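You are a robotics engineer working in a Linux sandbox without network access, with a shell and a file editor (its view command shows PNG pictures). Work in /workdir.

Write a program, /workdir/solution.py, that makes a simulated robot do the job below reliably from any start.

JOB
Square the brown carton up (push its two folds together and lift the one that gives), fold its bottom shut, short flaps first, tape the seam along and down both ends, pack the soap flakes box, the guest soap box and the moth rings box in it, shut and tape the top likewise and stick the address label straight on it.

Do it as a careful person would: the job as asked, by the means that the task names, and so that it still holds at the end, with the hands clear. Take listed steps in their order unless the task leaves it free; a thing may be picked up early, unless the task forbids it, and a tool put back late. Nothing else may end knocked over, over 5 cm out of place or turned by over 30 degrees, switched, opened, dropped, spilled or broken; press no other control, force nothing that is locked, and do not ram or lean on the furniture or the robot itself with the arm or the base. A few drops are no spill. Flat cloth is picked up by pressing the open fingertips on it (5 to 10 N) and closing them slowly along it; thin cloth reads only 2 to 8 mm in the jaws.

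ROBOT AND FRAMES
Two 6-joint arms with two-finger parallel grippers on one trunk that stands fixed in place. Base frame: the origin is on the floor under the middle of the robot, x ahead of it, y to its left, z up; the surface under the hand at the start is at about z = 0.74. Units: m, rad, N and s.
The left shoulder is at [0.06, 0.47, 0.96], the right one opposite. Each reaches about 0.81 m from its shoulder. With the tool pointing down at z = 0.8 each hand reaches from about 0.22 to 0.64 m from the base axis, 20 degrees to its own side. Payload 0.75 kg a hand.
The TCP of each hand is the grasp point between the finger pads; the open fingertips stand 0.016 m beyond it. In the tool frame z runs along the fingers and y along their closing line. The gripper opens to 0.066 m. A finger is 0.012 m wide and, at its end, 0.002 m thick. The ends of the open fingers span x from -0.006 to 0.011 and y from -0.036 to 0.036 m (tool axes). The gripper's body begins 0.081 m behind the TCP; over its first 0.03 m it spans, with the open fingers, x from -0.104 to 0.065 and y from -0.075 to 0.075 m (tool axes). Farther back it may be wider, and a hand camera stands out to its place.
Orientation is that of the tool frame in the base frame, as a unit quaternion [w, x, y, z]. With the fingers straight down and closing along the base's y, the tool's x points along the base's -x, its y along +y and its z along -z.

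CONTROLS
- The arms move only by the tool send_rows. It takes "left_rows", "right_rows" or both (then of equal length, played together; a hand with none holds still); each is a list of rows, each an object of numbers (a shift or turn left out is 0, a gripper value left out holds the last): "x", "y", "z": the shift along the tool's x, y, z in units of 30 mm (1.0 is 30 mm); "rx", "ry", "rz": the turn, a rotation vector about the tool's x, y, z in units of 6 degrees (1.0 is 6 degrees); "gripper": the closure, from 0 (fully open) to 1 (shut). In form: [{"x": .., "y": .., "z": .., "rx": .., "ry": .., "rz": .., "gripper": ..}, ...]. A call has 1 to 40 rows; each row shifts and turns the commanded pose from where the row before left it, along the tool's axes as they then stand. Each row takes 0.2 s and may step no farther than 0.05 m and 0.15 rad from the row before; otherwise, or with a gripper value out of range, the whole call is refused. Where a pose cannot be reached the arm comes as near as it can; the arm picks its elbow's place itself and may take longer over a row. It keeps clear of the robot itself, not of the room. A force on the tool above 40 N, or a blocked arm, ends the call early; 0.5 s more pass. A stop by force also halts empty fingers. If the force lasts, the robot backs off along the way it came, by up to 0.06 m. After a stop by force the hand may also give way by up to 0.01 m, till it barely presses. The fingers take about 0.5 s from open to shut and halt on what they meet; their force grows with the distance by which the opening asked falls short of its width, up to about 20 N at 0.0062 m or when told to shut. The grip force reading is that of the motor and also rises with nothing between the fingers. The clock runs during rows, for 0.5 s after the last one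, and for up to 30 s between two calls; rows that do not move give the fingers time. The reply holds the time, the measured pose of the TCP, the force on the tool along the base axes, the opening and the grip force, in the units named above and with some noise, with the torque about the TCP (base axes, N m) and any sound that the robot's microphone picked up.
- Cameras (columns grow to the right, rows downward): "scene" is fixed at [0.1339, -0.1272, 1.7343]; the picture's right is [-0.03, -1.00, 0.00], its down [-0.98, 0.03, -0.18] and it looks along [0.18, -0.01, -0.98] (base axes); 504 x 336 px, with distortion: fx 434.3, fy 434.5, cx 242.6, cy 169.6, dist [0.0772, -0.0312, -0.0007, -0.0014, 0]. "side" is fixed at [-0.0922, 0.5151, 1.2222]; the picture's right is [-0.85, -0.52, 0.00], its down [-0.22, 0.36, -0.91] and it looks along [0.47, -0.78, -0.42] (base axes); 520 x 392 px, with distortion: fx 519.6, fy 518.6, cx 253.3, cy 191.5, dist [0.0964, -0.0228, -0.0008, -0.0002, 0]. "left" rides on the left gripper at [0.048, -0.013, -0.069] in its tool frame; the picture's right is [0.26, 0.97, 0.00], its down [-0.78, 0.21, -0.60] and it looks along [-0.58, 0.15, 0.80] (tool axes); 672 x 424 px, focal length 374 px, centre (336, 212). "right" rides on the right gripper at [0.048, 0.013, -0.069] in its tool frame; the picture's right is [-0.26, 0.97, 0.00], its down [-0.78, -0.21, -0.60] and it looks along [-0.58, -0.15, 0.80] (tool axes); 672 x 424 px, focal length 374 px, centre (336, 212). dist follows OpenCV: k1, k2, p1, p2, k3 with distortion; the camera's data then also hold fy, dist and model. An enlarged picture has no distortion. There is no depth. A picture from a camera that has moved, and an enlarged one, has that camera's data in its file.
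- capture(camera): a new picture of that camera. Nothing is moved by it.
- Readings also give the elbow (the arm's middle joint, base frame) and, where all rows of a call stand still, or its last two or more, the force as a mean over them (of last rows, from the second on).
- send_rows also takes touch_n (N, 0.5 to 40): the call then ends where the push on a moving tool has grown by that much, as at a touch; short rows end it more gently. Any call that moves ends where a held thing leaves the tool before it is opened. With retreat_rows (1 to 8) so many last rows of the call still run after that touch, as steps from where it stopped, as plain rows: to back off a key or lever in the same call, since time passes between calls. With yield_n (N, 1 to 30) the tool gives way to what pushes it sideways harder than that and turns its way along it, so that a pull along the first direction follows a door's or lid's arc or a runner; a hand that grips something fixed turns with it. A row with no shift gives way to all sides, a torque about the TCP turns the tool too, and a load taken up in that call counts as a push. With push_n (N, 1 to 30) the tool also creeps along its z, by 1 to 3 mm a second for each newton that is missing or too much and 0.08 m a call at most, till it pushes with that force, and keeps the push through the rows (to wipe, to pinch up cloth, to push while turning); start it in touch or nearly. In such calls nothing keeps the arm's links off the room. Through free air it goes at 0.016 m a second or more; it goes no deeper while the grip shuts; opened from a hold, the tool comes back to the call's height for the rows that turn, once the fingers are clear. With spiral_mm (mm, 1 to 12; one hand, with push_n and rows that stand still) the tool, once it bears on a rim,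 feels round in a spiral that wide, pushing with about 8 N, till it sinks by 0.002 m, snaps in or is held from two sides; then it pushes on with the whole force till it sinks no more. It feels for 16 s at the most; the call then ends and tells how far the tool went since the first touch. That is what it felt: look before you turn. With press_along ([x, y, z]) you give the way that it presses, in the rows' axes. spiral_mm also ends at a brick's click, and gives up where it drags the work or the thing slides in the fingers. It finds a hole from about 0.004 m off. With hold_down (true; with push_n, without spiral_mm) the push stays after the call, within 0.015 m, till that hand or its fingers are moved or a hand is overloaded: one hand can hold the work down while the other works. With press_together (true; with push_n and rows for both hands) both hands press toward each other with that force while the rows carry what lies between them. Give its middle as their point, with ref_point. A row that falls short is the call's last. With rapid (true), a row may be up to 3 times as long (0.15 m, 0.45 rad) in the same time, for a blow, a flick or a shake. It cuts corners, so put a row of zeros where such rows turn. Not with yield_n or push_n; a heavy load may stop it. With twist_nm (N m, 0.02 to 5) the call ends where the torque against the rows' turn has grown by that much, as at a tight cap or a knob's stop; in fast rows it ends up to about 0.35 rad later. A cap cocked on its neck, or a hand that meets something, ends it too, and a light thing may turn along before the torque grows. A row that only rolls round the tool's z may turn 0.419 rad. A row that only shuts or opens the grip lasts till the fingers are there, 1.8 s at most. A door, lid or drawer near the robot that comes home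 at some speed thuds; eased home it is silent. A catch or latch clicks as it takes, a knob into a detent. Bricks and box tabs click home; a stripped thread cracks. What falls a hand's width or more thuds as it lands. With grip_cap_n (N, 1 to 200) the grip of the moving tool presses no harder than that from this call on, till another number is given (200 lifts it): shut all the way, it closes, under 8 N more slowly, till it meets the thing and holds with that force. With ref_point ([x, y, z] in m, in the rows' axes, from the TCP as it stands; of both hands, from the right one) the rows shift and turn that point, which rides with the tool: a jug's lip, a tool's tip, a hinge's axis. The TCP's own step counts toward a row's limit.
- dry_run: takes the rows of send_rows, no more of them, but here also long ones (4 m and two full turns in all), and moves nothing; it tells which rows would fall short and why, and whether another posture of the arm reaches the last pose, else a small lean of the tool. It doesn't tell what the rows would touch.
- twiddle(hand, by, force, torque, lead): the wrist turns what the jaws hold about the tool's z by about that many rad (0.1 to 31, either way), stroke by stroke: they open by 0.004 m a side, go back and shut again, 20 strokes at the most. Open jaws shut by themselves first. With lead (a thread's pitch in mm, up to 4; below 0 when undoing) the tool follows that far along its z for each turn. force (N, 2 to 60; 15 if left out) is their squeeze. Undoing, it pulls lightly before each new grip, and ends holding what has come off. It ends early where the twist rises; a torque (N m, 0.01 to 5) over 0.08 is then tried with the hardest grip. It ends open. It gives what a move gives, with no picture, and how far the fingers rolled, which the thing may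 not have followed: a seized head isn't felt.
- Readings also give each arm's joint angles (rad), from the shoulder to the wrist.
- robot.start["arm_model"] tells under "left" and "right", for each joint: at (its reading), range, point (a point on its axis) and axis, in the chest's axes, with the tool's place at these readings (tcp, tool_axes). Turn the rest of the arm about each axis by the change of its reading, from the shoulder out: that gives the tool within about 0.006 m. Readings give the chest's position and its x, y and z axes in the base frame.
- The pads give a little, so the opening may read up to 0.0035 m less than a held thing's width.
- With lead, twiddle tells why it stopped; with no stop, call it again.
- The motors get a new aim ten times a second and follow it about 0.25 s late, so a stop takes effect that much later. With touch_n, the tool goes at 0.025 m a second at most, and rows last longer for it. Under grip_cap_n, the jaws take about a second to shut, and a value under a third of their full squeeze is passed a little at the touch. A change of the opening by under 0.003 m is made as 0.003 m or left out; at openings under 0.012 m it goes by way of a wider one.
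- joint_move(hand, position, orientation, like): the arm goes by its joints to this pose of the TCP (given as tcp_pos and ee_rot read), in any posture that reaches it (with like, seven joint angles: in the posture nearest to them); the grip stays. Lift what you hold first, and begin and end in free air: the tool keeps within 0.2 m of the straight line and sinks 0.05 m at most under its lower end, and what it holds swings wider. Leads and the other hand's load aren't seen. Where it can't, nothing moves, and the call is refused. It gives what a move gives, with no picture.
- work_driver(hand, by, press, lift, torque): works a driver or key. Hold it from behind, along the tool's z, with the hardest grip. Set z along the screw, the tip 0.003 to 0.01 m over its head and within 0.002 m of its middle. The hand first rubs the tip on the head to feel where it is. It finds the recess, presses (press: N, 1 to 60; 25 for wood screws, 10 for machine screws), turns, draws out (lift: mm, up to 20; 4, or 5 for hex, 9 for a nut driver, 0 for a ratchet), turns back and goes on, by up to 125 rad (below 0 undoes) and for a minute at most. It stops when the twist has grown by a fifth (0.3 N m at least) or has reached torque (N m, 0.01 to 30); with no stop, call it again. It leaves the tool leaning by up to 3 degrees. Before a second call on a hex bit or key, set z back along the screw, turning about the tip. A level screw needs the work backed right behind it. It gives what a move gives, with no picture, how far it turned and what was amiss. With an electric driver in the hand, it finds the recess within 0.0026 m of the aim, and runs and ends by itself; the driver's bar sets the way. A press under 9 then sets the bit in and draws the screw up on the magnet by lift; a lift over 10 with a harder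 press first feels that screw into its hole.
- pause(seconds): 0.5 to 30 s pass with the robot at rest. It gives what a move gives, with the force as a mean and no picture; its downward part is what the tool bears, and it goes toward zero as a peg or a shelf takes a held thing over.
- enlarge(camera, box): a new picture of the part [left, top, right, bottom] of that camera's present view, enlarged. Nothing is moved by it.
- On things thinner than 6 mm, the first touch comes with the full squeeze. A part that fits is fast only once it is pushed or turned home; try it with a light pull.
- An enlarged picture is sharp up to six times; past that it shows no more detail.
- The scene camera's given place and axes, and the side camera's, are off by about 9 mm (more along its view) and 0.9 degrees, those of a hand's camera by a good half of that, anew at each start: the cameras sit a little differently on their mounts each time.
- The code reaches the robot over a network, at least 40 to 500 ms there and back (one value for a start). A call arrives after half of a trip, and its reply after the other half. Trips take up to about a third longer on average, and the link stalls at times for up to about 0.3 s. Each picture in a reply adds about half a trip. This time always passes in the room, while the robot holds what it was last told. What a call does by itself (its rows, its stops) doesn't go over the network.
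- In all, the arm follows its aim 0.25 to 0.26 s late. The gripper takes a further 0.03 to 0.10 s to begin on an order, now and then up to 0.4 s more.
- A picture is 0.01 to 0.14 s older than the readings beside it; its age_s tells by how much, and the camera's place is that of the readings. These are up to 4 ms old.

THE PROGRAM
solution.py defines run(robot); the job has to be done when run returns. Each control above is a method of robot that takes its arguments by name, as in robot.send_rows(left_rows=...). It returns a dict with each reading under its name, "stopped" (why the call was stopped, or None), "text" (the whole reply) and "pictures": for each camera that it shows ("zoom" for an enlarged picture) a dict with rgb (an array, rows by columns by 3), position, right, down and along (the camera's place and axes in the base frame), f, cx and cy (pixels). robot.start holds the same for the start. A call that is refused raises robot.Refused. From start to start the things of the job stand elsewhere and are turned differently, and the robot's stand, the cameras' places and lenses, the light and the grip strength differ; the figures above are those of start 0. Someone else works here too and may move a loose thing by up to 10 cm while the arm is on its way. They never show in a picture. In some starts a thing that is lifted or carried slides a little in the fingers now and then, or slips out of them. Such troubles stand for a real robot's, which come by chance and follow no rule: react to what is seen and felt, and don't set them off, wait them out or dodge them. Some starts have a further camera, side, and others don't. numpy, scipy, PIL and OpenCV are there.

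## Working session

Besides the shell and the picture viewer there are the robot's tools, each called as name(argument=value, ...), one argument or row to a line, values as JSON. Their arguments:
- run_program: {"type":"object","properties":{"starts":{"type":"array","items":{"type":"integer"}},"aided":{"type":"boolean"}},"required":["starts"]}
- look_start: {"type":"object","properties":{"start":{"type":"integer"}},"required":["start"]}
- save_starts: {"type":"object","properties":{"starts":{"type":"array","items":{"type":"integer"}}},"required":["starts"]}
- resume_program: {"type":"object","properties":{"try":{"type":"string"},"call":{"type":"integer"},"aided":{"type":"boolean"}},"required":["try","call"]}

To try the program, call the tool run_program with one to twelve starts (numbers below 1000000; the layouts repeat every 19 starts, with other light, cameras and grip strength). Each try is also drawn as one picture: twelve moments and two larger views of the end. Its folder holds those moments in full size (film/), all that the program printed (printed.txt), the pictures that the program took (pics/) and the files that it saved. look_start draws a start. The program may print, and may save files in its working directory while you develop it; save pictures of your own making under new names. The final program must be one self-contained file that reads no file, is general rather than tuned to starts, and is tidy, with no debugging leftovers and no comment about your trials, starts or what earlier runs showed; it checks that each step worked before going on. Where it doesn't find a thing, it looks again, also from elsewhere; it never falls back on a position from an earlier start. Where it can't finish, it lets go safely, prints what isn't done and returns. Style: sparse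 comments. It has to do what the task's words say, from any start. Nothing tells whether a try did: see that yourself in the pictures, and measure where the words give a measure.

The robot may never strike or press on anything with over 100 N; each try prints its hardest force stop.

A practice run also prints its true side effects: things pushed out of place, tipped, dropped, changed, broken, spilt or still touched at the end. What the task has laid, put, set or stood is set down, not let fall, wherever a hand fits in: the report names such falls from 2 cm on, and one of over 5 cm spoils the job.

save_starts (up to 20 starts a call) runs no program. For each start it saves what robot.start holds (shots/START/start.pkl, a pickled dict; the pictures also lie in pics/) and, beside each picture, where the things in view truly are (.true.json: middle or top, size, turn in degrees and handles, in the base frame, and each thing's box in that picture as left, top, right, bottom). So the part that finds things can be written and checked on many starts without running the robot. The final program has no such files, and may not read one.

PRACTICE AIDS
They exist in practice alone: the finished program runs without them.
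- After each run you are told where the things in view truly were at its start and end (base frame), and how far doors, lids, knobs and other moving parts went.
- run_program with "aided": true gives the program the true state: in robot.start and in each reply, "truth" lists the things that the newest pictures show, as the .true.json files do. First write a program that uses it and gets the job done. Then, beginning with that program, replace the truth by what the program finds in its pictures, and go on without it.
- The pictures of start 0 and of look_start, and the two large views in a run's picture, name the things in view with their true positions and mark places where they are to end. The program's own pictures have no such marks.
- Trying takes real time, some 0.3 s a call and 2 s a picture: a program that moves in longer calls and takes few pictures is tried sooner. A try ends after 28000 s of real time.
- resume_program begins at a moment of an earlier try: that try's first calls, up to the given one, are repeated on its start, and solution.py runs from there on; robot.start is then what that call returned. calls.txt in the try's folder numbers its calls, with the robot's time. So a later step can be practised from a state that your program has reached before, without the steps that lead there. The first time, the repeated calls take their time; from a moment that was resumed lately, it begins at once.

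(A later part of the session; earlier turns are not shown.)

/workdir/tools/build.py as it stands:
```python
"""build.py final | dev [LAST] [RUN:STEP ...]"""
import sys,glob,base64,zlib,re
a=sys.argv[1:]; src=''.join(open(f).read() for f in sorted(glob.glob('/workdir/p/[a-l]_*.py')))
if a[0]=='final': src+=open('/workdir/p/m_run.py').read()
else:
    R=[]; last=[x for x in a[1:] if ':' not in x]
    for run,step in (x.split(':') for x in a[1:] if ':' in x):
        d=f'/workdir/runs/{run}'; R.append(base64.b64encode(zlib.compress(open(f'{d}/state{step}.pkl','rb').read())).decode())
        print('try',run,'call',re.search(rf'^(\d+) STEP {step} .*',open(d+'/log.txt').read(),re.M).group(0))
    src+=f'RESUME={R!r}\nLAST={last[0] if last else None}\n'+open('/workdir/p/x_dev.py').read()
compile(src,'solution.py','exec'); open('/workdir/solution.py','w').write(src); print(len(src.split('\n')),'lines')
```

```bash
cd /workdir && ls && ls p tools && wc -l p/*.py
```

```text
cal_dev.json
p
pics
runs
shots
solution.py
src
start0
tools
view
p:
a_geometry.py
b_kinematics.py
c_arms.py
d_cameras.py
e_things.py
f_fitting.py
g_strokes.py
h_planning.py
i_survey.py
k_job.py
l_steps.py
x_dev.py

tools:
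b.sh
ba.py
build.py
dry.py
dryrun.py
dv.py
fake.py
fric.py
kfit.py
kp.py
last.sh
lay.py
lg.sh
load.py
mk.py
mk.sh
mont.py
pr.sh
show.sh
smoke.py
sub.py
t1.py
t_cal.py
   181 p/a_geometry.py
   107 p/b_kinematics.py
   260 p/c_arms.py
   232 p/d_cameras.py
   195 p/e_things.py
   164 p/f_fitting.py
   407 p/g_strokes.py
   166 p/h_planning.py
    95 p/i_survey.py
   171 p/k_job.py
   424 p/l_steps.py
    94 p/x_dev.py
  2496 total
```

```bash
cd /workdir && cat p/l_steps.py
```

```text
# ---------------------------------------------------------------- the job

class Job(Worker):
    carton = property(lambda self: self.things['carton'])
    gun = property(lambda self: self.things['tape gun'])

    def __init__(self, robot):
        super().__init__(robot)
        self.noted, self.bare, self.gun_place, self.turned = {}, [], None, None

    def attempt(self, step, *arguments):
        """Does a step. After trouble the hands back off, all is looked at anew, and the step goes on from how things are."""
        for tries in range(5):
            try:
                if tries:
                    self.recover()
                return step(*arguments)
            except (Trouble, self.arms.robot.Refused) as trouble:
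                print(f'{trouble}; trying again' if tries < 4 else trouble)
        raise Trouble('it failed five times')

    def recover(self):
        self.back_off()
        if not self.things:
            return
        self.rest(*HANDS)
        c = self.carton
        for thing in self.things.values():
            if not (self.held and thing is self.gun):
                views = self.views_of(thing, 0.1)
                fit = locate(thing, views, self.cover(thing))
                if fit.share > 0.7 and not (thing is c and self.turned):
                    thing.become(fit.thing)
                else:
                    self.seek(thing, thing.variants() + [self.turned] * (thing is c and bool(self.turned)))
        self.turned = None
        self.watch(c)
        views, cover = self.look(c), self.cover(c)
        c.become((best_fit(c.variants(), views, cover) if c.lying else fit_flaps(c, views, cover)).thing)
        self.arrange()

    def prepare(self):
        self.things, leaflet, (self.room.near_edge, self.room.left_edge) = survey(*self.calibrate())
        del self.room.things['unseen']
        self.room.put('leaflet', leaflet)

    def has_moved(self, thing):
        return thing.name not in self.noted or thing.distance(self.noted[thing.name]) > 0.015

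    def label(self):
        feeder = self.things['label feeder']
        return Label(x=feeder.x, y=feeder.y, z=feeder.z, yaw=feeder.yaw)

    def arrange(self):
        """Plans the carton's places among the gun and the feeder, and stands the boxes aside, the easiest first."""
        room, neighbours = self.room, [self.gun, self.things['label feeder']]
        if any(map(self.has_moved, neighbours)):
            self.update()
            for name in BOXES:
                room.put(name, NOTHING)
            self.plan = plan_places(room, self.carton, self.label())
            self.noted = {thing.name: thing.but() for thing in neighbours}
        pack = self.plan['top'].thing
        boxes = [box for name, box in self.things.items() if name in BOXES and not self.carton.holds(box)]
        while any(map(self.has_moved, boxes)):
            self.update()
            box = max(filter(self.has_moved, boxes), key=lambda box: rate(room, Stroke(park_box, 'left', box, box)))
            later = [Stroke(pack_box, 'left', other, pack) for other in boxes if not self.has_moved(other)]
            rate_all(room, later)
            busy = joined([swept(later), *(swept(self.plan[name].needs) for name in self.plan if name not in ('label', 'top tape'))])
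            spot = parking(room, box, pack, busy).thing
            self.handle(Stroke(park_box, 'left', box, spot), spot)
            self.noted[box.name] = box.but()

    def handle(self, stroke, target):
        arms, box = self.arms, stroke.things[0]
        self.ready(stroke)
        self.check(box)
        self.do('near', stroke)
        self.check(box)
        self.do('around', stroke, step=0.01)
        arms.grip('left', 0, grip_cap_n=12)
        for phase, step in dict(lift=0.025, go=0.025, over=0.02, above=0.015, down=0.004).items():
            if not self.grips('left', box.size[0]):
                raise Trouble(f'the {box.name} is not in the hand')
            if not arms.move({'left': stroke[phase]}, step, 0.12) and self.grips('left', box.size[0]):
                here, (lifted,), (gripped,) = arms.goal('left'), stroke['lift'], stroke['around']
                self.move({'left': [raised(here, lifted[0][2] - here[0][2]), lifted, raised(gripped, 0.015)]}, 0.015)
                self.do('around', stroke, step=0.004)
                raise Trouble(f'the {box.name} met something on its way')
        arms.grip('left', box.size[0] + 0.008)
        self.perform(stroke, out=0.01, away=0.025)
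        box.become(target)
        self.check(box)

    def bring(self, name, needs):
        """Moves the carton to its planned place, unless it has room enough where it is."""
        c, room, place = self.carton, self.room, self.plan[name]
        for enough in (0.009, 0.006, 0.003, 0, -0.004):
            self.update()
            if rate_all(room, needs(c)) >= min(enough, place.slack - 0.004):
                return
            target = c.but(x=place.thing.x, y=place.thing.y, yaw=place.thing.yaw)
            if c.lying and c.wall < 6:
                way = needs_to_shift(room, slide, HANDS, c, target)
                if rate_all(room, way) < 0.002:
                    detour = best_place(room, target.but(yaw=c.yaw), lambda via: needs_to_shift(room, slide, HANDS, via, target)
                                        + needs_to_shift(room, drag, ['right' if c.y < 0 else 'left'], c, via), 0)
                    way = detour.needs[-1:] if detour.slack > rate_all(room, way) + 0.003 else way
            elif c.lying:
                return
            else:
                ways = [(0, (carry, HANDS))] + [(0.006, (drag, [hand])) for hand in HANDS if min(c.near, c.far) > 25]
                way = best_of(room, ways, lambda way: needs_to_shift(room, *way, c, target)).needs
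            self.shift([need for need in way if isinstance(need, Stroke)])
        raise Trouble('the carton does not come to its place')

    def shift(self, strokes):
        """Carries out strokes that take the carton somewhere."""
        c, steps = self.carton, dict(near=0.022, down=0.004, press=0.004, clamp=0.005, lift=0.008, go=0.016, lower=0.004, free=0.008)
        target = [thing for thing in strokes[0].things if isinstance(thing, Carton)][-1]
        self.ready(*strokes)
        self.check(c)
        self.turned = target if (target.lying, target.legs) != (c.lying, c.legs) else None
        for phase in list(strokes[0].phases())[1:]:
            self.do(phase, *strokes, step=steps.get(phase, 0.02), turn=0.105)
            if phase == 'clamp' and strokes[0].make is carry:
                self.tighten(strokes)
        c.become(target)
        self.look(c)
        self.turned = None

    def tighten(self, strokes):
        for squeeze in (-0.0055, -0.007, -0.0085):
            if (self.arms.force('left') - self.arms.force('right'))[1] > 2 * 23:
                break
            for stroke in strokes:
                stroke.variant = dict(stroke.variant, squeeze=squeeze)
            self.do('clamp', *strokes)

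    def square(self):
        """Opens the flat carton and holds it square until a short flap is folded in."""
        arms, c = self.arms, self.carton
        if c.wall > 75 and c.left > 25:
            return
        via, end = self.plan['stand'].thing, self.plan['bottom'].thing
        self.bring('square', lambda c: needs_to_square(self.room, c) + needs_to_carry(c.but(wall=85, left=45), via, end, 90))
        left, right = both = Stroke(stop_fold, 'left', c), Stroke(lift_fold, 'right', c)
        self.ready(*both)
        self.check(c)
        self.perform(*both, near=0.02, down=0.004, squeeze=0.005)
        for one, other in zip(left['open'], right['open']):
            arms.correct('left', Z)
            arms.correct('right', c.ex)
            self.move({'left': [one], 'right': [other]}, 0.008)
        arms.relax()
        self.do('upright', *both, step=0.012)
        c.wall = 90
        self.do('away', left, step=0.015)
        self.check(c)
        stroke = Stroke(brace, 'left', c)
        self.ready(stroke, busy=['right'])
        self.perform(stroke, near=0.02, fold=0.009, away=0.02)
        self.perform(right, lift=0.008, away=0.02)
        c.become(c, wall=84, left=44)
        self.look(c)
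        if c.wall < 75:
            raise Trouble('the carton does not stay square')

    def stand(self):
        if self.carton.lying:
            self.shift(clamping(self.carton, self.plan['stand'].thing, self.plan['bottom'].thing, 90))

    def shut(self, place):
        """Folds the short flaps, keeps them down, and folds the long ones over them."""
        c, self.bare = self.carton, ['right', 'left']
        if min(c.near, c.far) > 30 and min(c.left, c.right) > 70:
            return
        self.bring(place, lambda c: needs_to_shut(self.room, c))
        span = self.fold_shorts()
        self.fold_near_flap()
        hold = Stroke(hold_long, 'left', c)
        self.ready(hold, busy=['right'])
        self.check(c)
        self.perform(hold, near=0.012, fold=0.008)
        c.near = 90
        self.do('away', span, step=0.012)
        push = Stroke(push_long, 'right', c)
        self.ready(push, busy=['left'])
        self.check(c)
        self.perform(push, near=0.02, fold=0.008)
        self.do('away', hold, push, step=0.012)
        c.become(c, near=50, far=45, left=87, right=87)
        self.watch(c)
        c.become(fit_flaps(c, self.look(c), self.cover(c)).thing)
        if min(c.near, c.far) < 30 or min(c.left, c.right) < 70:
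            raise Trouble('the flaps stand open')

    def fold_shorts(self):
        c = self.carton
        left, right = both = Stroke(hold_short, 'left', c), Stroke(span_shorts, 'right', c)
        self.ready(*both)
        self.check(c)
        self.do('near', *both)
        if c.left > 30:
            self.perform(left, half=0.008, fold=0.008)
            c.become(c, wall=88, left=90)
            self.check(c)
            both = [right]
        self.perform(*both, half=0.008, fold=0.008)
        self.do('span', right, step=0.005, turn=0.05)
        self.do('away', left, step=0.012)
        c.become(c, wall=90, left=90, right=90)
        return right

    def fold_near_flap(self):
        arms, c = self.arms, self.carton
        pinch = Stroke(pinch_long, 'left', c)
        self.ready(pinch, busy=['right'])
        self.check(c)
        self.perform(pinch, near=0.02, around=0.015)
        arms.grip('left', 0)
        self.do('fold', pinch, step=0.008, turn=0.14)
        self.do('back', pinch, step=0.01, turn=0.14)
        arms.grip('left', 0.03)
        self.do('away', pinch)
        c.near = 36

    def tape(self, place):
        """Lays two strips that overlap in the middle of the seam, and each again if it is not seen afterwards."""
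        c = self.carton
        while self.bare:
            if self.held and rate_all(self.room, needs_to_tape(self.room, c)) < -0.004:
                self.lay_gun()
            if not self.held:
                self.bring(place, lambda c: needs_to_tape(self.room, c))
                self.take_gun()
            self.steady_gun()
            self.tape_right() if self.bare[0] == 'right' else self.tape_left()
            del self.bare[0]
        self.return_gun()
        self.watch(c)
        self.bare = bare_ends(c, self.look(c))
        if self.bare:
            raise Trouble(f'tape is missing on the {" and ".join(self.bare)}')

    def take_gun(self):
        arms, gun = self.arms, self.gun
        stroke = Stroke(take_gun, 'right', gun)
        self.ready(stroke)
        self.check(gun)
        self.do('near', stroke)
        self.check(gun)
        self.gun_place = self.gun_place or gun.but()
        self.do('around', stroke, step=0.012)
        arms.grip('right', 0)
        self.held = HeldGun(z=0.006)
        arms.load['right'] = self.held.load()
        self.do('lift', stroke, step=0.025)
        self.do('hang', stroke, turn=0.08)

    def measure_gun(self):
        """Finds how the gun sits in the hand, which the scene camera sees while it leans."""
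        arms, held = self.arms, self.held
        if not self.grips('right', GUN_HANDLE):
            raise Trouble('the tape gun is not in the hand')
        self.ready(Stroke(show_gun, 'right', self.carton, held))
        arms.pause()
        arms.load['right'], held.tool = NOTHING, arms.pose('right')
        fit = best_fit([held.but(swing=swing, give=-5) for swing in sweep(-32, 32, 4)], self.views_of(held, 0.07))
        held.become(fit.thing, give=0)
        arms.load['right'] = held.load()

    def steady_gun(self):
        self.measure_gun()
        if abs(self.held.swing) > 12:
            stroke = Stroke(align_gun, 'right', self.gun, self.held)
            self.ready(stroke)
            self.do('tilt', stroke, turn=0.08)
            self.held.swing = 0
            self.measure_gun()

    def lay_gun(self):
        arms = self.arms
        self.steady_gun()
        self.gun.become(self.gun_place)
        stroke = Stroke(lay_gun, 'right', self.gun, self.held.swing)
        self.ready(stroke)
        self.perform(stroke, near=0.02, touch=0.004, lay=0.022)
        arms.grip('right', OPEN)
        arms.load['right'], self.held = NOTHING, None
        self.do('away', stroke)
        self.look(self.gun)

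    def return_gun(self):
        for _ in range(3):
            if self.held:
                self.lay_gun()
            if self.gun.distance(self.gun_place) < 0.03 and abs(wrap(self.gun.yaw - self.gun_place.yaw)) < 18:
                self.gun_place = None
                return
            self.take_gun()
        raise Trouble('the tape gun does not come back to its place')

    def tape_right(self):
        arms, c = self.arms, self.carton
        hold, roll = Stroke(hold_end, 'left', c), Stroke(tape_right, 'right', c, self.held)
        self.ready(hold)
        self.check(c)
        self.perform(hold, near=0.02, press=0.008)
        c.become(c.flaps(90, 89))
        self.check(c)
        self.ready(roll, busy=['left'])
        self.perform(roll, near=0.02, press=0.004, top=0.009, edge=0.008)
        arms.heard, opening = '', arms.opening('right')
        for i, pose in enumerate(roll['land']):
            stuck = 'rip' in arms.heard
            self.move({'right': [pose]}, 0.004)
            if stuck or arms.opening('right') > opening + 0.0006:
                break
        self.move({'right': [roll['wall'][-1 - i]]}, 0.006)
        self.do('away', roll, step=0.015)
        self.do('away', hold, step=0.015)
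        c.become(best_fit([c, c.flaps(88, 50)], self.look(c), self.cover(c)).thing)
        if min(c.near, c.far) < 75:
            raise Trouble('the tape does not hold the flaps')

    def tape_left(self):
        c = self.carton
        hold, roll = Stroke(hold_edge, 'left', c), Stroke(tape_left, 'right', c, self.held)
        self.ready(hold)
        self.check(c)
        self.perform(hold, near=0.02, press=0.005)
        self.ready(roll, busy=['left'])
        self.perform(roll, near=0.015, press=0.004, wall=0.006, edge=0.006, top=0.009, away=0.015)
        self.do('away', hold, step=0.012)
        self.look(c)

    def turn_over(self):
        via, end = self.plan['turn over'].thing, self.plan['top'].thing
        if not self.carton.legs:
            self.bring('turn over', lambda c: needs_to_carry(c, via, end, 180))
            self.shift(clamping(self.carton, via, end, 180))

    def spread(self):
        """Bends the top flaps outward, so that the hand fits in between them."""
        c = self.carton
        self.bring('top', lambda c: needs_to_pack(self.room, c))
        for make, rests in ((spread_short, dict(left=-26, right=-26)), (spread_long, dict(near=-22, far=-22))):
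            if max(getattr(c, side) for side in rests) > -14:
                both = [Stroke(make, hand, c) for hand in HANDS]
                self.ready(*both)
                self.check(c)
                self.perform(*both, near=0.02, enter=0.012, bend=0.008, away=0.018)
                c.become(c, **rests)
                self.look(c)
        if max(getattr(c, side) for side in SIDES) > -14:
            raise Trouble('the top flaps do not stay open')

    def pack(self, name):
        box, c = self.things[name], self.carton
        if not c.holds(box):
            self.check(c)
            self.handle(Stroke(pack_box, 'left', box, c), packed(box, c))
        del self.things[name], self.room.things[name]

    def stick_label(self):
        """Lays the label on, sets it right while it still lies loose, and presses it down."""
        arms, c = self.arms, self.carton
        self.look(self.things['label feeder'])
        label = self.label()
        self.bring('label', lambda c: needs_to_label(self.room, c, label))
        aim = c.but()
        take = Stroke(take_label, 'left', label, aim)
        self.ready(take)
        self.check(c)
        self.check(label)
        self.do('near', take)
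        self.check(label)
        self.do('around', take, step=0.008)
        arms.grip('left', 0)
        self.perform(take, peel=0.008, go=0.02)
        self.look(c)
        aim.become(c)
        spot, seen = label_spot(c), label_spot(c)
        for last in (False, False, True):
            self.move({'left': take['go'][-1:]})
            self.do('lay', take, step=0.008)
            self.look(seen)
            if last or seen.distance(spot) < 0.01 and abs(seen.yaw - spot.yaw) < 2.5:
                break
            aim.yaw += spot.yaw - seen.yaw
            aim.x, aim.y = (spot.at() + rot(Z, spot.yaw - seen.yaw) @ (aim.at() - seen.at()))[:2]
            seen.become(spot)
        press = Stroke(press_label, 'right', c, seen)
        self.ready(press, busy=['left'])
        for i in range(4):
            self.perform(press, **{f'above {i}': 0.015, f'press {i}': 0.004})
            if i == 0:
                arms.grip('left', 0.007)
                self.perform(take, out=0.005, away=0.02)
            self.do(f'lift {i}', press, step=0.008)
        self.do('away', press)

    def check_label(self):
        c = self.carton
        self.watch(c)
        self.look(c)
        seen = label_spot(c)
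        self.look(seen)
        if abs(seen.yaw - label_spot(c).yaw) > 6 or not all(c.holds(Thing(x=x, y=y)) for x, y, _ in corners(seen.solids())[0]):
            print('the label is not straight on the carton')

    def steps(self):
        return [('find the things', self.prepare), ('stand the boxes aside', self.arrange),
                ('square the carton up', self.square), ('stand it on its head', self.stand),
                ('fold the bottom shut', self.shut, 'bottom'), ('tape the bottom', self.tape, 'bottom tape'),
                ('turn the carton over', self.turn_over), ('spread the top flaps', self.spread),
                *((f'pack the {name}', self.pack, name) for name in BOXES),
                ('fold the top shut', self.shut, 'top'), ('tape the top', self.tape, 'top tape'),
                ('stick the label on', self.stick_label), ('check the label', self.check_label),
                ('take the hands away', self.rest, *HANDS)]
```

```bash
cd /workdir && python tools/build.py dev && (OMP_NUM_THREADS=1 timeout 500 python tools/smoke.py 2>&1 | tail -5 | cut -c1-200); cat p/k_job.py p/x_dev.py
```

```text
2499 lines
finished | call 698 real 6
calls 699
# ---------------------------------------------------------------- looking and moving on purpose

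class Worker:
    """Keeps track of the things and carries out strokes."""

    def __init__(self, robot):
        self.arms = Arms(robot)
        self.room, self.eyes = Room(self.arms), Eyes(self.arms)
        self.things, self.held = {}, None

    def rest(self, *hands):
        """Takes hands high up beside their shoulders, out of the way."""
        self.update()
        for hand in hands:
            places = [vec(waist, -0.2, 1.35, 0, 1.9, waist) for waist in (-0.25, 0, 0.25)]
            self.room.travel(hand, max(places, key=lambda q: min(self.room.slack(hand, q[None], self.arms.tool_shape(hand)), 0.01)))

    def scan(self, hand, count):
        """Pictures of the table from well-spread postures."""
        random, goals, views = self.room.random, [], []
        while len(goals) < count:
            eye = random.uniform((0.15, -0.05, 1.0), (0.42, 0.4, 1.2)) * [1, -SIDE[hand], 1]
            target = vec(random.uniform(0.38, 0.6), 0.4 * eye[1] + random.uniform(-0.25, 0.1), 0.78)
            for q in postures(hand, [looking(hand, eye, target, rot(Z, random.uniform(0, 360)) @ X)])[:1]:
                if abs(q[0, 3]) < 2 and q[0, 4] > 0.3 and q[0, 1] > -0.35 and self.room.slack(hand, q, hand_shape(hand, OPEN)) > 0.02:
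                    goals.append(q[0])
        while goals:
            self.room.travel(hand, goals.pop(np.argmin(norm((goals - self.arms.aim[hand]) * LEVER))))
            self.arms.pause()
            views.append(self.eyes.take(hand))
        self.rest(hand)
        return views

    def calibrate(self):
        """Finds the errors of the joints and cameras; gives the calibrated views and the points seen in them."""
        arms, room, eyes = self.arms, self.room, self.eyes
        room.put('unseen', joined([block((0.17, -1, 0.7), (1, 1, 0.84)), block((0.5, -0.6, 0.7), (1, 0.3, 1.02))]), 0.03)
        if 'side' in eyes.fixed:
            place = eyes.stated('side')[0]
            room.put('side camera', joined([solid(place, (0.05, 0.05, 0.04)), solid(place - 0.3 * Z, (0.025, 0.025, 0.3))]))
        self.rest(*HANDS)
        views = [view for name in eyes.fixed for view in eyes.quarters(name)]
        for count in (11, 6, 6):
            views += self.scan('right', count) + self.scan('left', count)
            fix, points, support = calibrate(views)
            if min(support['left'], support['right'], 8 * support['scene']) >= 500:
                break
        arms.pause()
        views += [eyes.take(hand) for hand in HANDS]
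        eyes.fix = fix
        eyes.white = {name: table_tint([view for view in views if view.name == name]) for name in fix}
        for hand in HANDS:
            arms.aim[hand] = arms.aim[hand] + fix[hand][6:] - arms.offset[hand]
            arms.offset[hand] = fix[hand][6:]
        for view in views:
            view.eye, view.axes = camera_pose(view.name, view.given, fix[view.name])
            view.white = eyes.white[view.name]
        return [view for view in views if view.name != 'side'], points

    def update(self):
        for name, thing in self.things.items():
            self.room.put(name, thing.bulk(), 0.025 if name == 'carton' else 0.015)
        if self.held:
            self.room.put(self.held.name, NOTHING)

    def cover(self, thing):
        return joined(other.solids() for name, other in self.things.items()
                      if name != thing.name and not (self.held and name == self.held.name))

    def views_of(self, thing, border):
        """New pictures from all cameras that have a thing in sight."""
        self.arms.pause()
        points = corners(grown(thing.solids(), border)).reshape(-1, 3)
        views = [self.eyes.around('scene', points)]
        for hand in HANDS:
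            eye, axes = camera_pose(hand, self.arms.read_joints(hand), self.eyes.fix[hand])
            local = (points - eye) @ axes
            if ((np.abs(local[:, :2]) < local[:, 2:] * [0.85, 0.53]).all(1) & (local[:, 2] < 0.55)).mean() > 0.2:
                views.append(self.eyes.take(hand))
        return [view for view in views if view]

    def look(self, thing):
        """Fits a thing to new pictures, if need be to wider ones. Gives the pictures."""
        for border in (0.018, 0.13):
            views = self.views_of(thing, border)
            fit = locate(thing, views, self.cover(thing))
            if fit.share > 0.45:
                thing.become(fit.thing)
                self.update()
                return views
        raise Trouble(f'the {thing.name} is not to be seen')

    def check(self, thing):
        before = thing.but()
        self.look(thing)
        if thing.distance(before) > 0.025:
            raise Trouble(f'the {thing.name} has moved')

    def free_hands(self):
        return [hand for hand in HANDS if not len(self.arms.load[hand])]

    def watch(self, thing):
        self.ready(*(Stroke(watch, hand, thing) for hand in self.free_hands()))

    def seek(self, thing, variants):
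        """Looks for a thing all over the table, from more and more places."""
        views, cover = [], self.cover(thing)
        for count in (0, 3, 5):
            views += [view for hand in self.free_hands() for view in self.scan(hand, count)]
            views += [*self.eyes.quarters('scene'), *map(self.eyes.take, self.free_hands())]
            fit = find(variants, views, 45, cover)
            if fit.share > 0.55:
                thing.become(fit.thing)
                return self.update()
        raise Trouble(f'the {thing.name} is lost')

    def back_off(self):
        """Lets go of all but the tape gun, and draws the hands back along their fingers and upward."""
        arms, tracks = self.arms, {}
        arms.relax()
        if self.held and not self.grips('right', GUN_HANDLE):
            self.held, arms.load['right'] = None, NOTHING
        self.update()
        for hand in HANDS:
            if arms.unsure[hand]:
                arms.swing(hand, arms.joints(hand))
            if hand in self.free_hands() and arms.opening(hand) > arms.width[hand] + 0.002:
                arms.grip(hand, min(arms.opening(hand) + 0.012, OPEN), grip_cap_n=200)
            pose, ways = arms.goal(hand), itertools.product((0.035, 0.018, 0), (0.06, 0.03))
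            for back, up in ways if self.room.slack(hand, arms.aim[hand][None], arms.tool_shape(hand)) < 0.02 else ():
                track = [moved(pose, -back * pose[1][:, 2] + rise * Z) for rise in (0.003, up)]
                q = nearest_posture(hand, track, arms.aim[hand])
                if q is not None and joint_room(q - arms.offset[hand]) > -0.02:
                    tracks.setdefault(hand, track)
        if tracks:
            self.move(tracks, 0.008)

    def grips(self, hand, width):
        return abs(self.arms.opening(hand) + 0.001 - width) < 0.007

    def ready(self, *strokes, busy=()):
        """Brings hands to the starts of their strokes, and an idle hand out of their way."""
        arms, room = self.arms, self.room
        self.update()
        for stroke in strokes:
            if rate(room, stroke) < -0.006:
                raise Trouble(f'no room for the {stroke.hand} hand to work')
        waiting = [hand for hand in HANDS if hand not in busy]
        for stroke in strokes:
            hand, other = stroke.hand, OTHER[stroke.hand]
            waiting.remove(hand)
            path = stroke.path if len(strokes) == 1 else stroke.path[:1]
            if other in waiting and gaps(arm_shape(hand, thinned(path), stroke.tool()), arms.shape(other)).min() < 0.045:
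                self.rest(other)
            if not len(arms.load[hand]) and arms.width[hand] != stroke.make.width:
                arms.grip(hand, stroke.make.width, grip_cap_n=200)
            room.travel(hand, stroke.path[0])

    def perform(self, *strokes, **steps):
        """Carries out the named phases, each in steps of the given length."""
        for phase, step in steps.items():
            self.do(phase, *strokes, step=step)

    def do(self, phase, *strokes, step=0.02, turn=0.12):
        self.move({stroke.hand: stroke[phase] for stroke in strokes}, step, turn)

    def move(self, tracks, step=0.02, turn=0.12):
        if not self.arms.move(tracks, step, turn):
            raise Trouble('a hand was stopped')


def run(robot):
    import pickle, io, base64, time, traceback, zlib
    G = globals(); out = open('log.txt', 'w'); shots = []; looks = []; trace = []
    class Rec:
        def __init__(s, r): s.r = r; s.n = 0; s.Refused = r.Refused; s.start = r.start; s.truth = {}; s.tag = ''; s.clock = 0
        def __getattr__(s, k):
            def f(**kw):
                try: r = getattr(s.r, k)(**kw)
                except s.Refused as e: say('REFUSED', k, e); raise
                s.n += 1; s.clock = r.get('clock', s.clock)
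                for t in r.get('truth') or []: s.truth[t['name']] = dict(t, call=s.n)
                if 'left_width' in r:
                    heard = [l for l in r['text'].split('\n') if l.startswith('heard')]
                    trace.append((s.n, s.tag, k, {a: b for a, b in r.items() if a not in ('truth', 'text', 'pictures')}, heard))
                    if k != 'pause' or heard or r.get('stopped'):
                        F = lambda h: np.round(r[h + '_wrist_force']).astype(int).tolist()
                        say('  ', s.tag, k[:5], *(f"{h[0].upper()}{F(h)} w{r[h + '_width'] * 1000:.1f}" for h in HANDS if h + '_rows' in kw or kw.get('hand') == h), *heard)
                if r.get('stopped') or 'out of reach' in r['text']: say('STOP', k, r['stopped'], [l for l in r['text'].split('\n') if 'reach' in l])
                return r
            return f
    rec = Rec(robot)
    import builtins
    def say(*a): builtins.print(rec.n, *a, file=out, flush=True)
    class P(pickle.Pickler):
        def persistent_id(s, o):
            if o is rec: return '*'
            if callable(o) and G.get(getattr(o, '__name__', None)) is o and getattr(o, '__module__', None) == __name__: return o.__name__
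    class U(pickle.Unpickler):
        def persistent_load(s, k): return rec if k == '*' else G[k]
    def dumps(o): b = io.BytesIO(); P(b).dump(o); return b.getvalue()
    import builtins; G['print'] = lambda *a: (say('NOTE', rec.tag, *a), builtins.print(rec.n, rec.tag, *a))
    locate0, best0 = locate, best_fit
    take0, refine0, search0, look0, do0, ready0, views0 = Eyes.take, refine, search, Worker.look, Worker.do, Worker.ready, Worker.views_of
    def take(s, name, box=None):
        v = take0(s, name, box); v.shot = len(shots); shots.append((rec.n, name, v.given, v.robot_shape)); return v
    def keep(f, views, cover): rec.fit = f.thing.but(), f.share, [v.shot for v in views], None, cover; return f
    def locate1(thing, views, cover): return keep(locate0(thing, views, cover), views, cover)
    def best1(guesses, views, cover=NOTHING): return keep(best0(guesses, views, cover), views, cover)
    def show(t): return f'{t.x * 1000:.0f},{t.y * 1000:.0f},{t.yaw:.1f}' + (f' w{t.wall:.0f} n{t.near:.0f} r{t.right:.0f} f{t.far:.0f} l{t.left:.0f}' if isinstance(t, Carton) else '')
    def truth(t):
        T = {k: v for k, v in rec.truth.items() if v['call'] > rec.n - 5}; o = T.get({'carton': 'brown carton', 'tape gun': 'red tape gun'}.get(t.name, t.name))
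        s = f"{o['centre']} {o['yaw']} t{o['tilt']}" if o else '-'
        if t.name == 'carton':
            end = 'top' if t.legs else 'bottom'; now = lambda k: '%.0f' % T['brown carton ' + k]['now'] if 'brown carton ' + k in T else '?'
            s += ' w' + now('left wall') + '/' + now('right wall') + ' ' + ' '.join(k[0].upper() + now(f'{k} {end} flap') for k in ('front', 'right', 'back', 'left'))
        return s
    def look(s, thing, *a, **k):
        before = thing.but(); rec.fit = None; first = len(shots)
        try: return look0(s, thing, *a, **k)
        finally:
            if rec.fit: looks.append((rec.n, rec.tag, before, thing.but(), rec.fit, dict(rec.truth), list(range(first, len(shots)))))
            say(f'LOOK#{len(looks) - 1}', thing.name, show(before), '->', show(rec.fit[0]) if rec.fit else '', f'share {rec.fit[1]:.2f}' if rec.fit else '', ''.join(shots[i][1][0] for i in range(first, len(shots))), '| T', truth(thing))
    def do(s, phase, *strokes, **k): rec.tag = strokes[0].make.__name__ + '.' + phase; return do0(s, phase, *strokes, **k)
    def ready(s, *strokes, **k):
        rec.tag = 'to ' + strokes[0].make.__name__
        try: return ready0(s, *strokes, **k)
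        finally: say('READY', *(f'{t.make.__name__} {t.hand} {t.variant} {1000 * (t.slack or 0):.0f}' for t in strokes))
    measure0 = Job.measure_gun
    def measure(s):
        before = s.held.but(); first = len(shots)
        try: return measure0(s)
        finally:
            h = s.held; g = rec.truth.get('red tape gun'); p, R = s.arms.pose('right'); t = ''
            if g and g.get('handles'):
                a, d = R.T @ (np.array(g['handles'][0]) - p), R.T @ (np.array(g['centre']) - g['handles'][0]); t = (a * 1000).round(), round(math.degrees(math.atan2(-d[0], d[2])), 1)
            if h and rec.fit and isinstance(rec.fit[0], HeldGun):
                say(f'GUN#{len(looks)} {h.x * 1000:.1f},{h.y * 1000:.1f},{h.z * 1000:.1f} swing {h.swing:.1f} give {rec.fit[0].give:.1f} share {rec.fit[1]:.2f} | T', t)
                looks.append((rec.n, rec.tag, before, h.but(), rec.fit, dict(rec.truth), list(range(first, len(shots)))))
    Eyes.take, Worker.look, Worker.do, Worker.ready, Job.measure_gun, G['locate'], G['best_fit'] = take, look, do, ready, measure, locate1, best1
    recover0, seek0 = Job.recover, Worker.seek
    def recover(s):
        rec.tag = 'recover'; recover0(s); say('RECOVERED', *(f'{t.name[:4]} {show(t)} T {truth(t)};' for t in s.things.values()))
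    def seek(s, t, v):
        try: seek0(s, t, v)
        finally: say('SEEK', t.name, show(t), getattr(t, 'size', ''), '| T', truth(t))
    Job.recover, Worker.seek = recover, seek
    if RESUME and robot.start.get('clock') != 0:
        r = robot.pause(seconds=0.5); far = lambda j: sum(np.abs(np.subtract(j[0].arms.last[h + '_joint angles'], r[h + '_joint angles'])).sum() for h in HANDS)
        job, first, rec.n = min((U(io.BytesIO(zlib.decompress(base64.b64decode(b)))).load() for b in RESUME), key=far); rec.n += 1
    else:
        job, first = Job(rec), 0
    t0 = time.time(); status = 'finished'
    try:
        for i, (what, step, *args) in list(enumerate(job.steps()))[first:LAST]:
            open(f'state{i}.pkl', 'wb').write(dumps((job, i, rec.n))); say(f'STEP {i} {what} clock {rec.clock:.0f} real {time.time() - t0:.0f}')
            job.attempt(step, *args)
        open(f'state{i + 1}.pkl', 'wb').write(dumps((job, i + 1, rec.n)))
    except Exception as e:
        status = f'{i} {what}: {e!r}'; say('FAILED', rec.tag, traceback.format_exc()[-700:])
        try: job.arms.pause(); [job.eyes.take(n) for n in (*job.eyes.fixed, *HANDS)]
        except Exception: pass
    finally:
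        open('data.pkl', 'wb').write(dumps(dict(shots=shots, looks=looks, trace=trace, fix=job.eyes.fix, white=job.eyes.white, truth=rec.truth)))
    builtins.print(status, f'| call {rec.n} real {time.time() - t0:.0f}')
```

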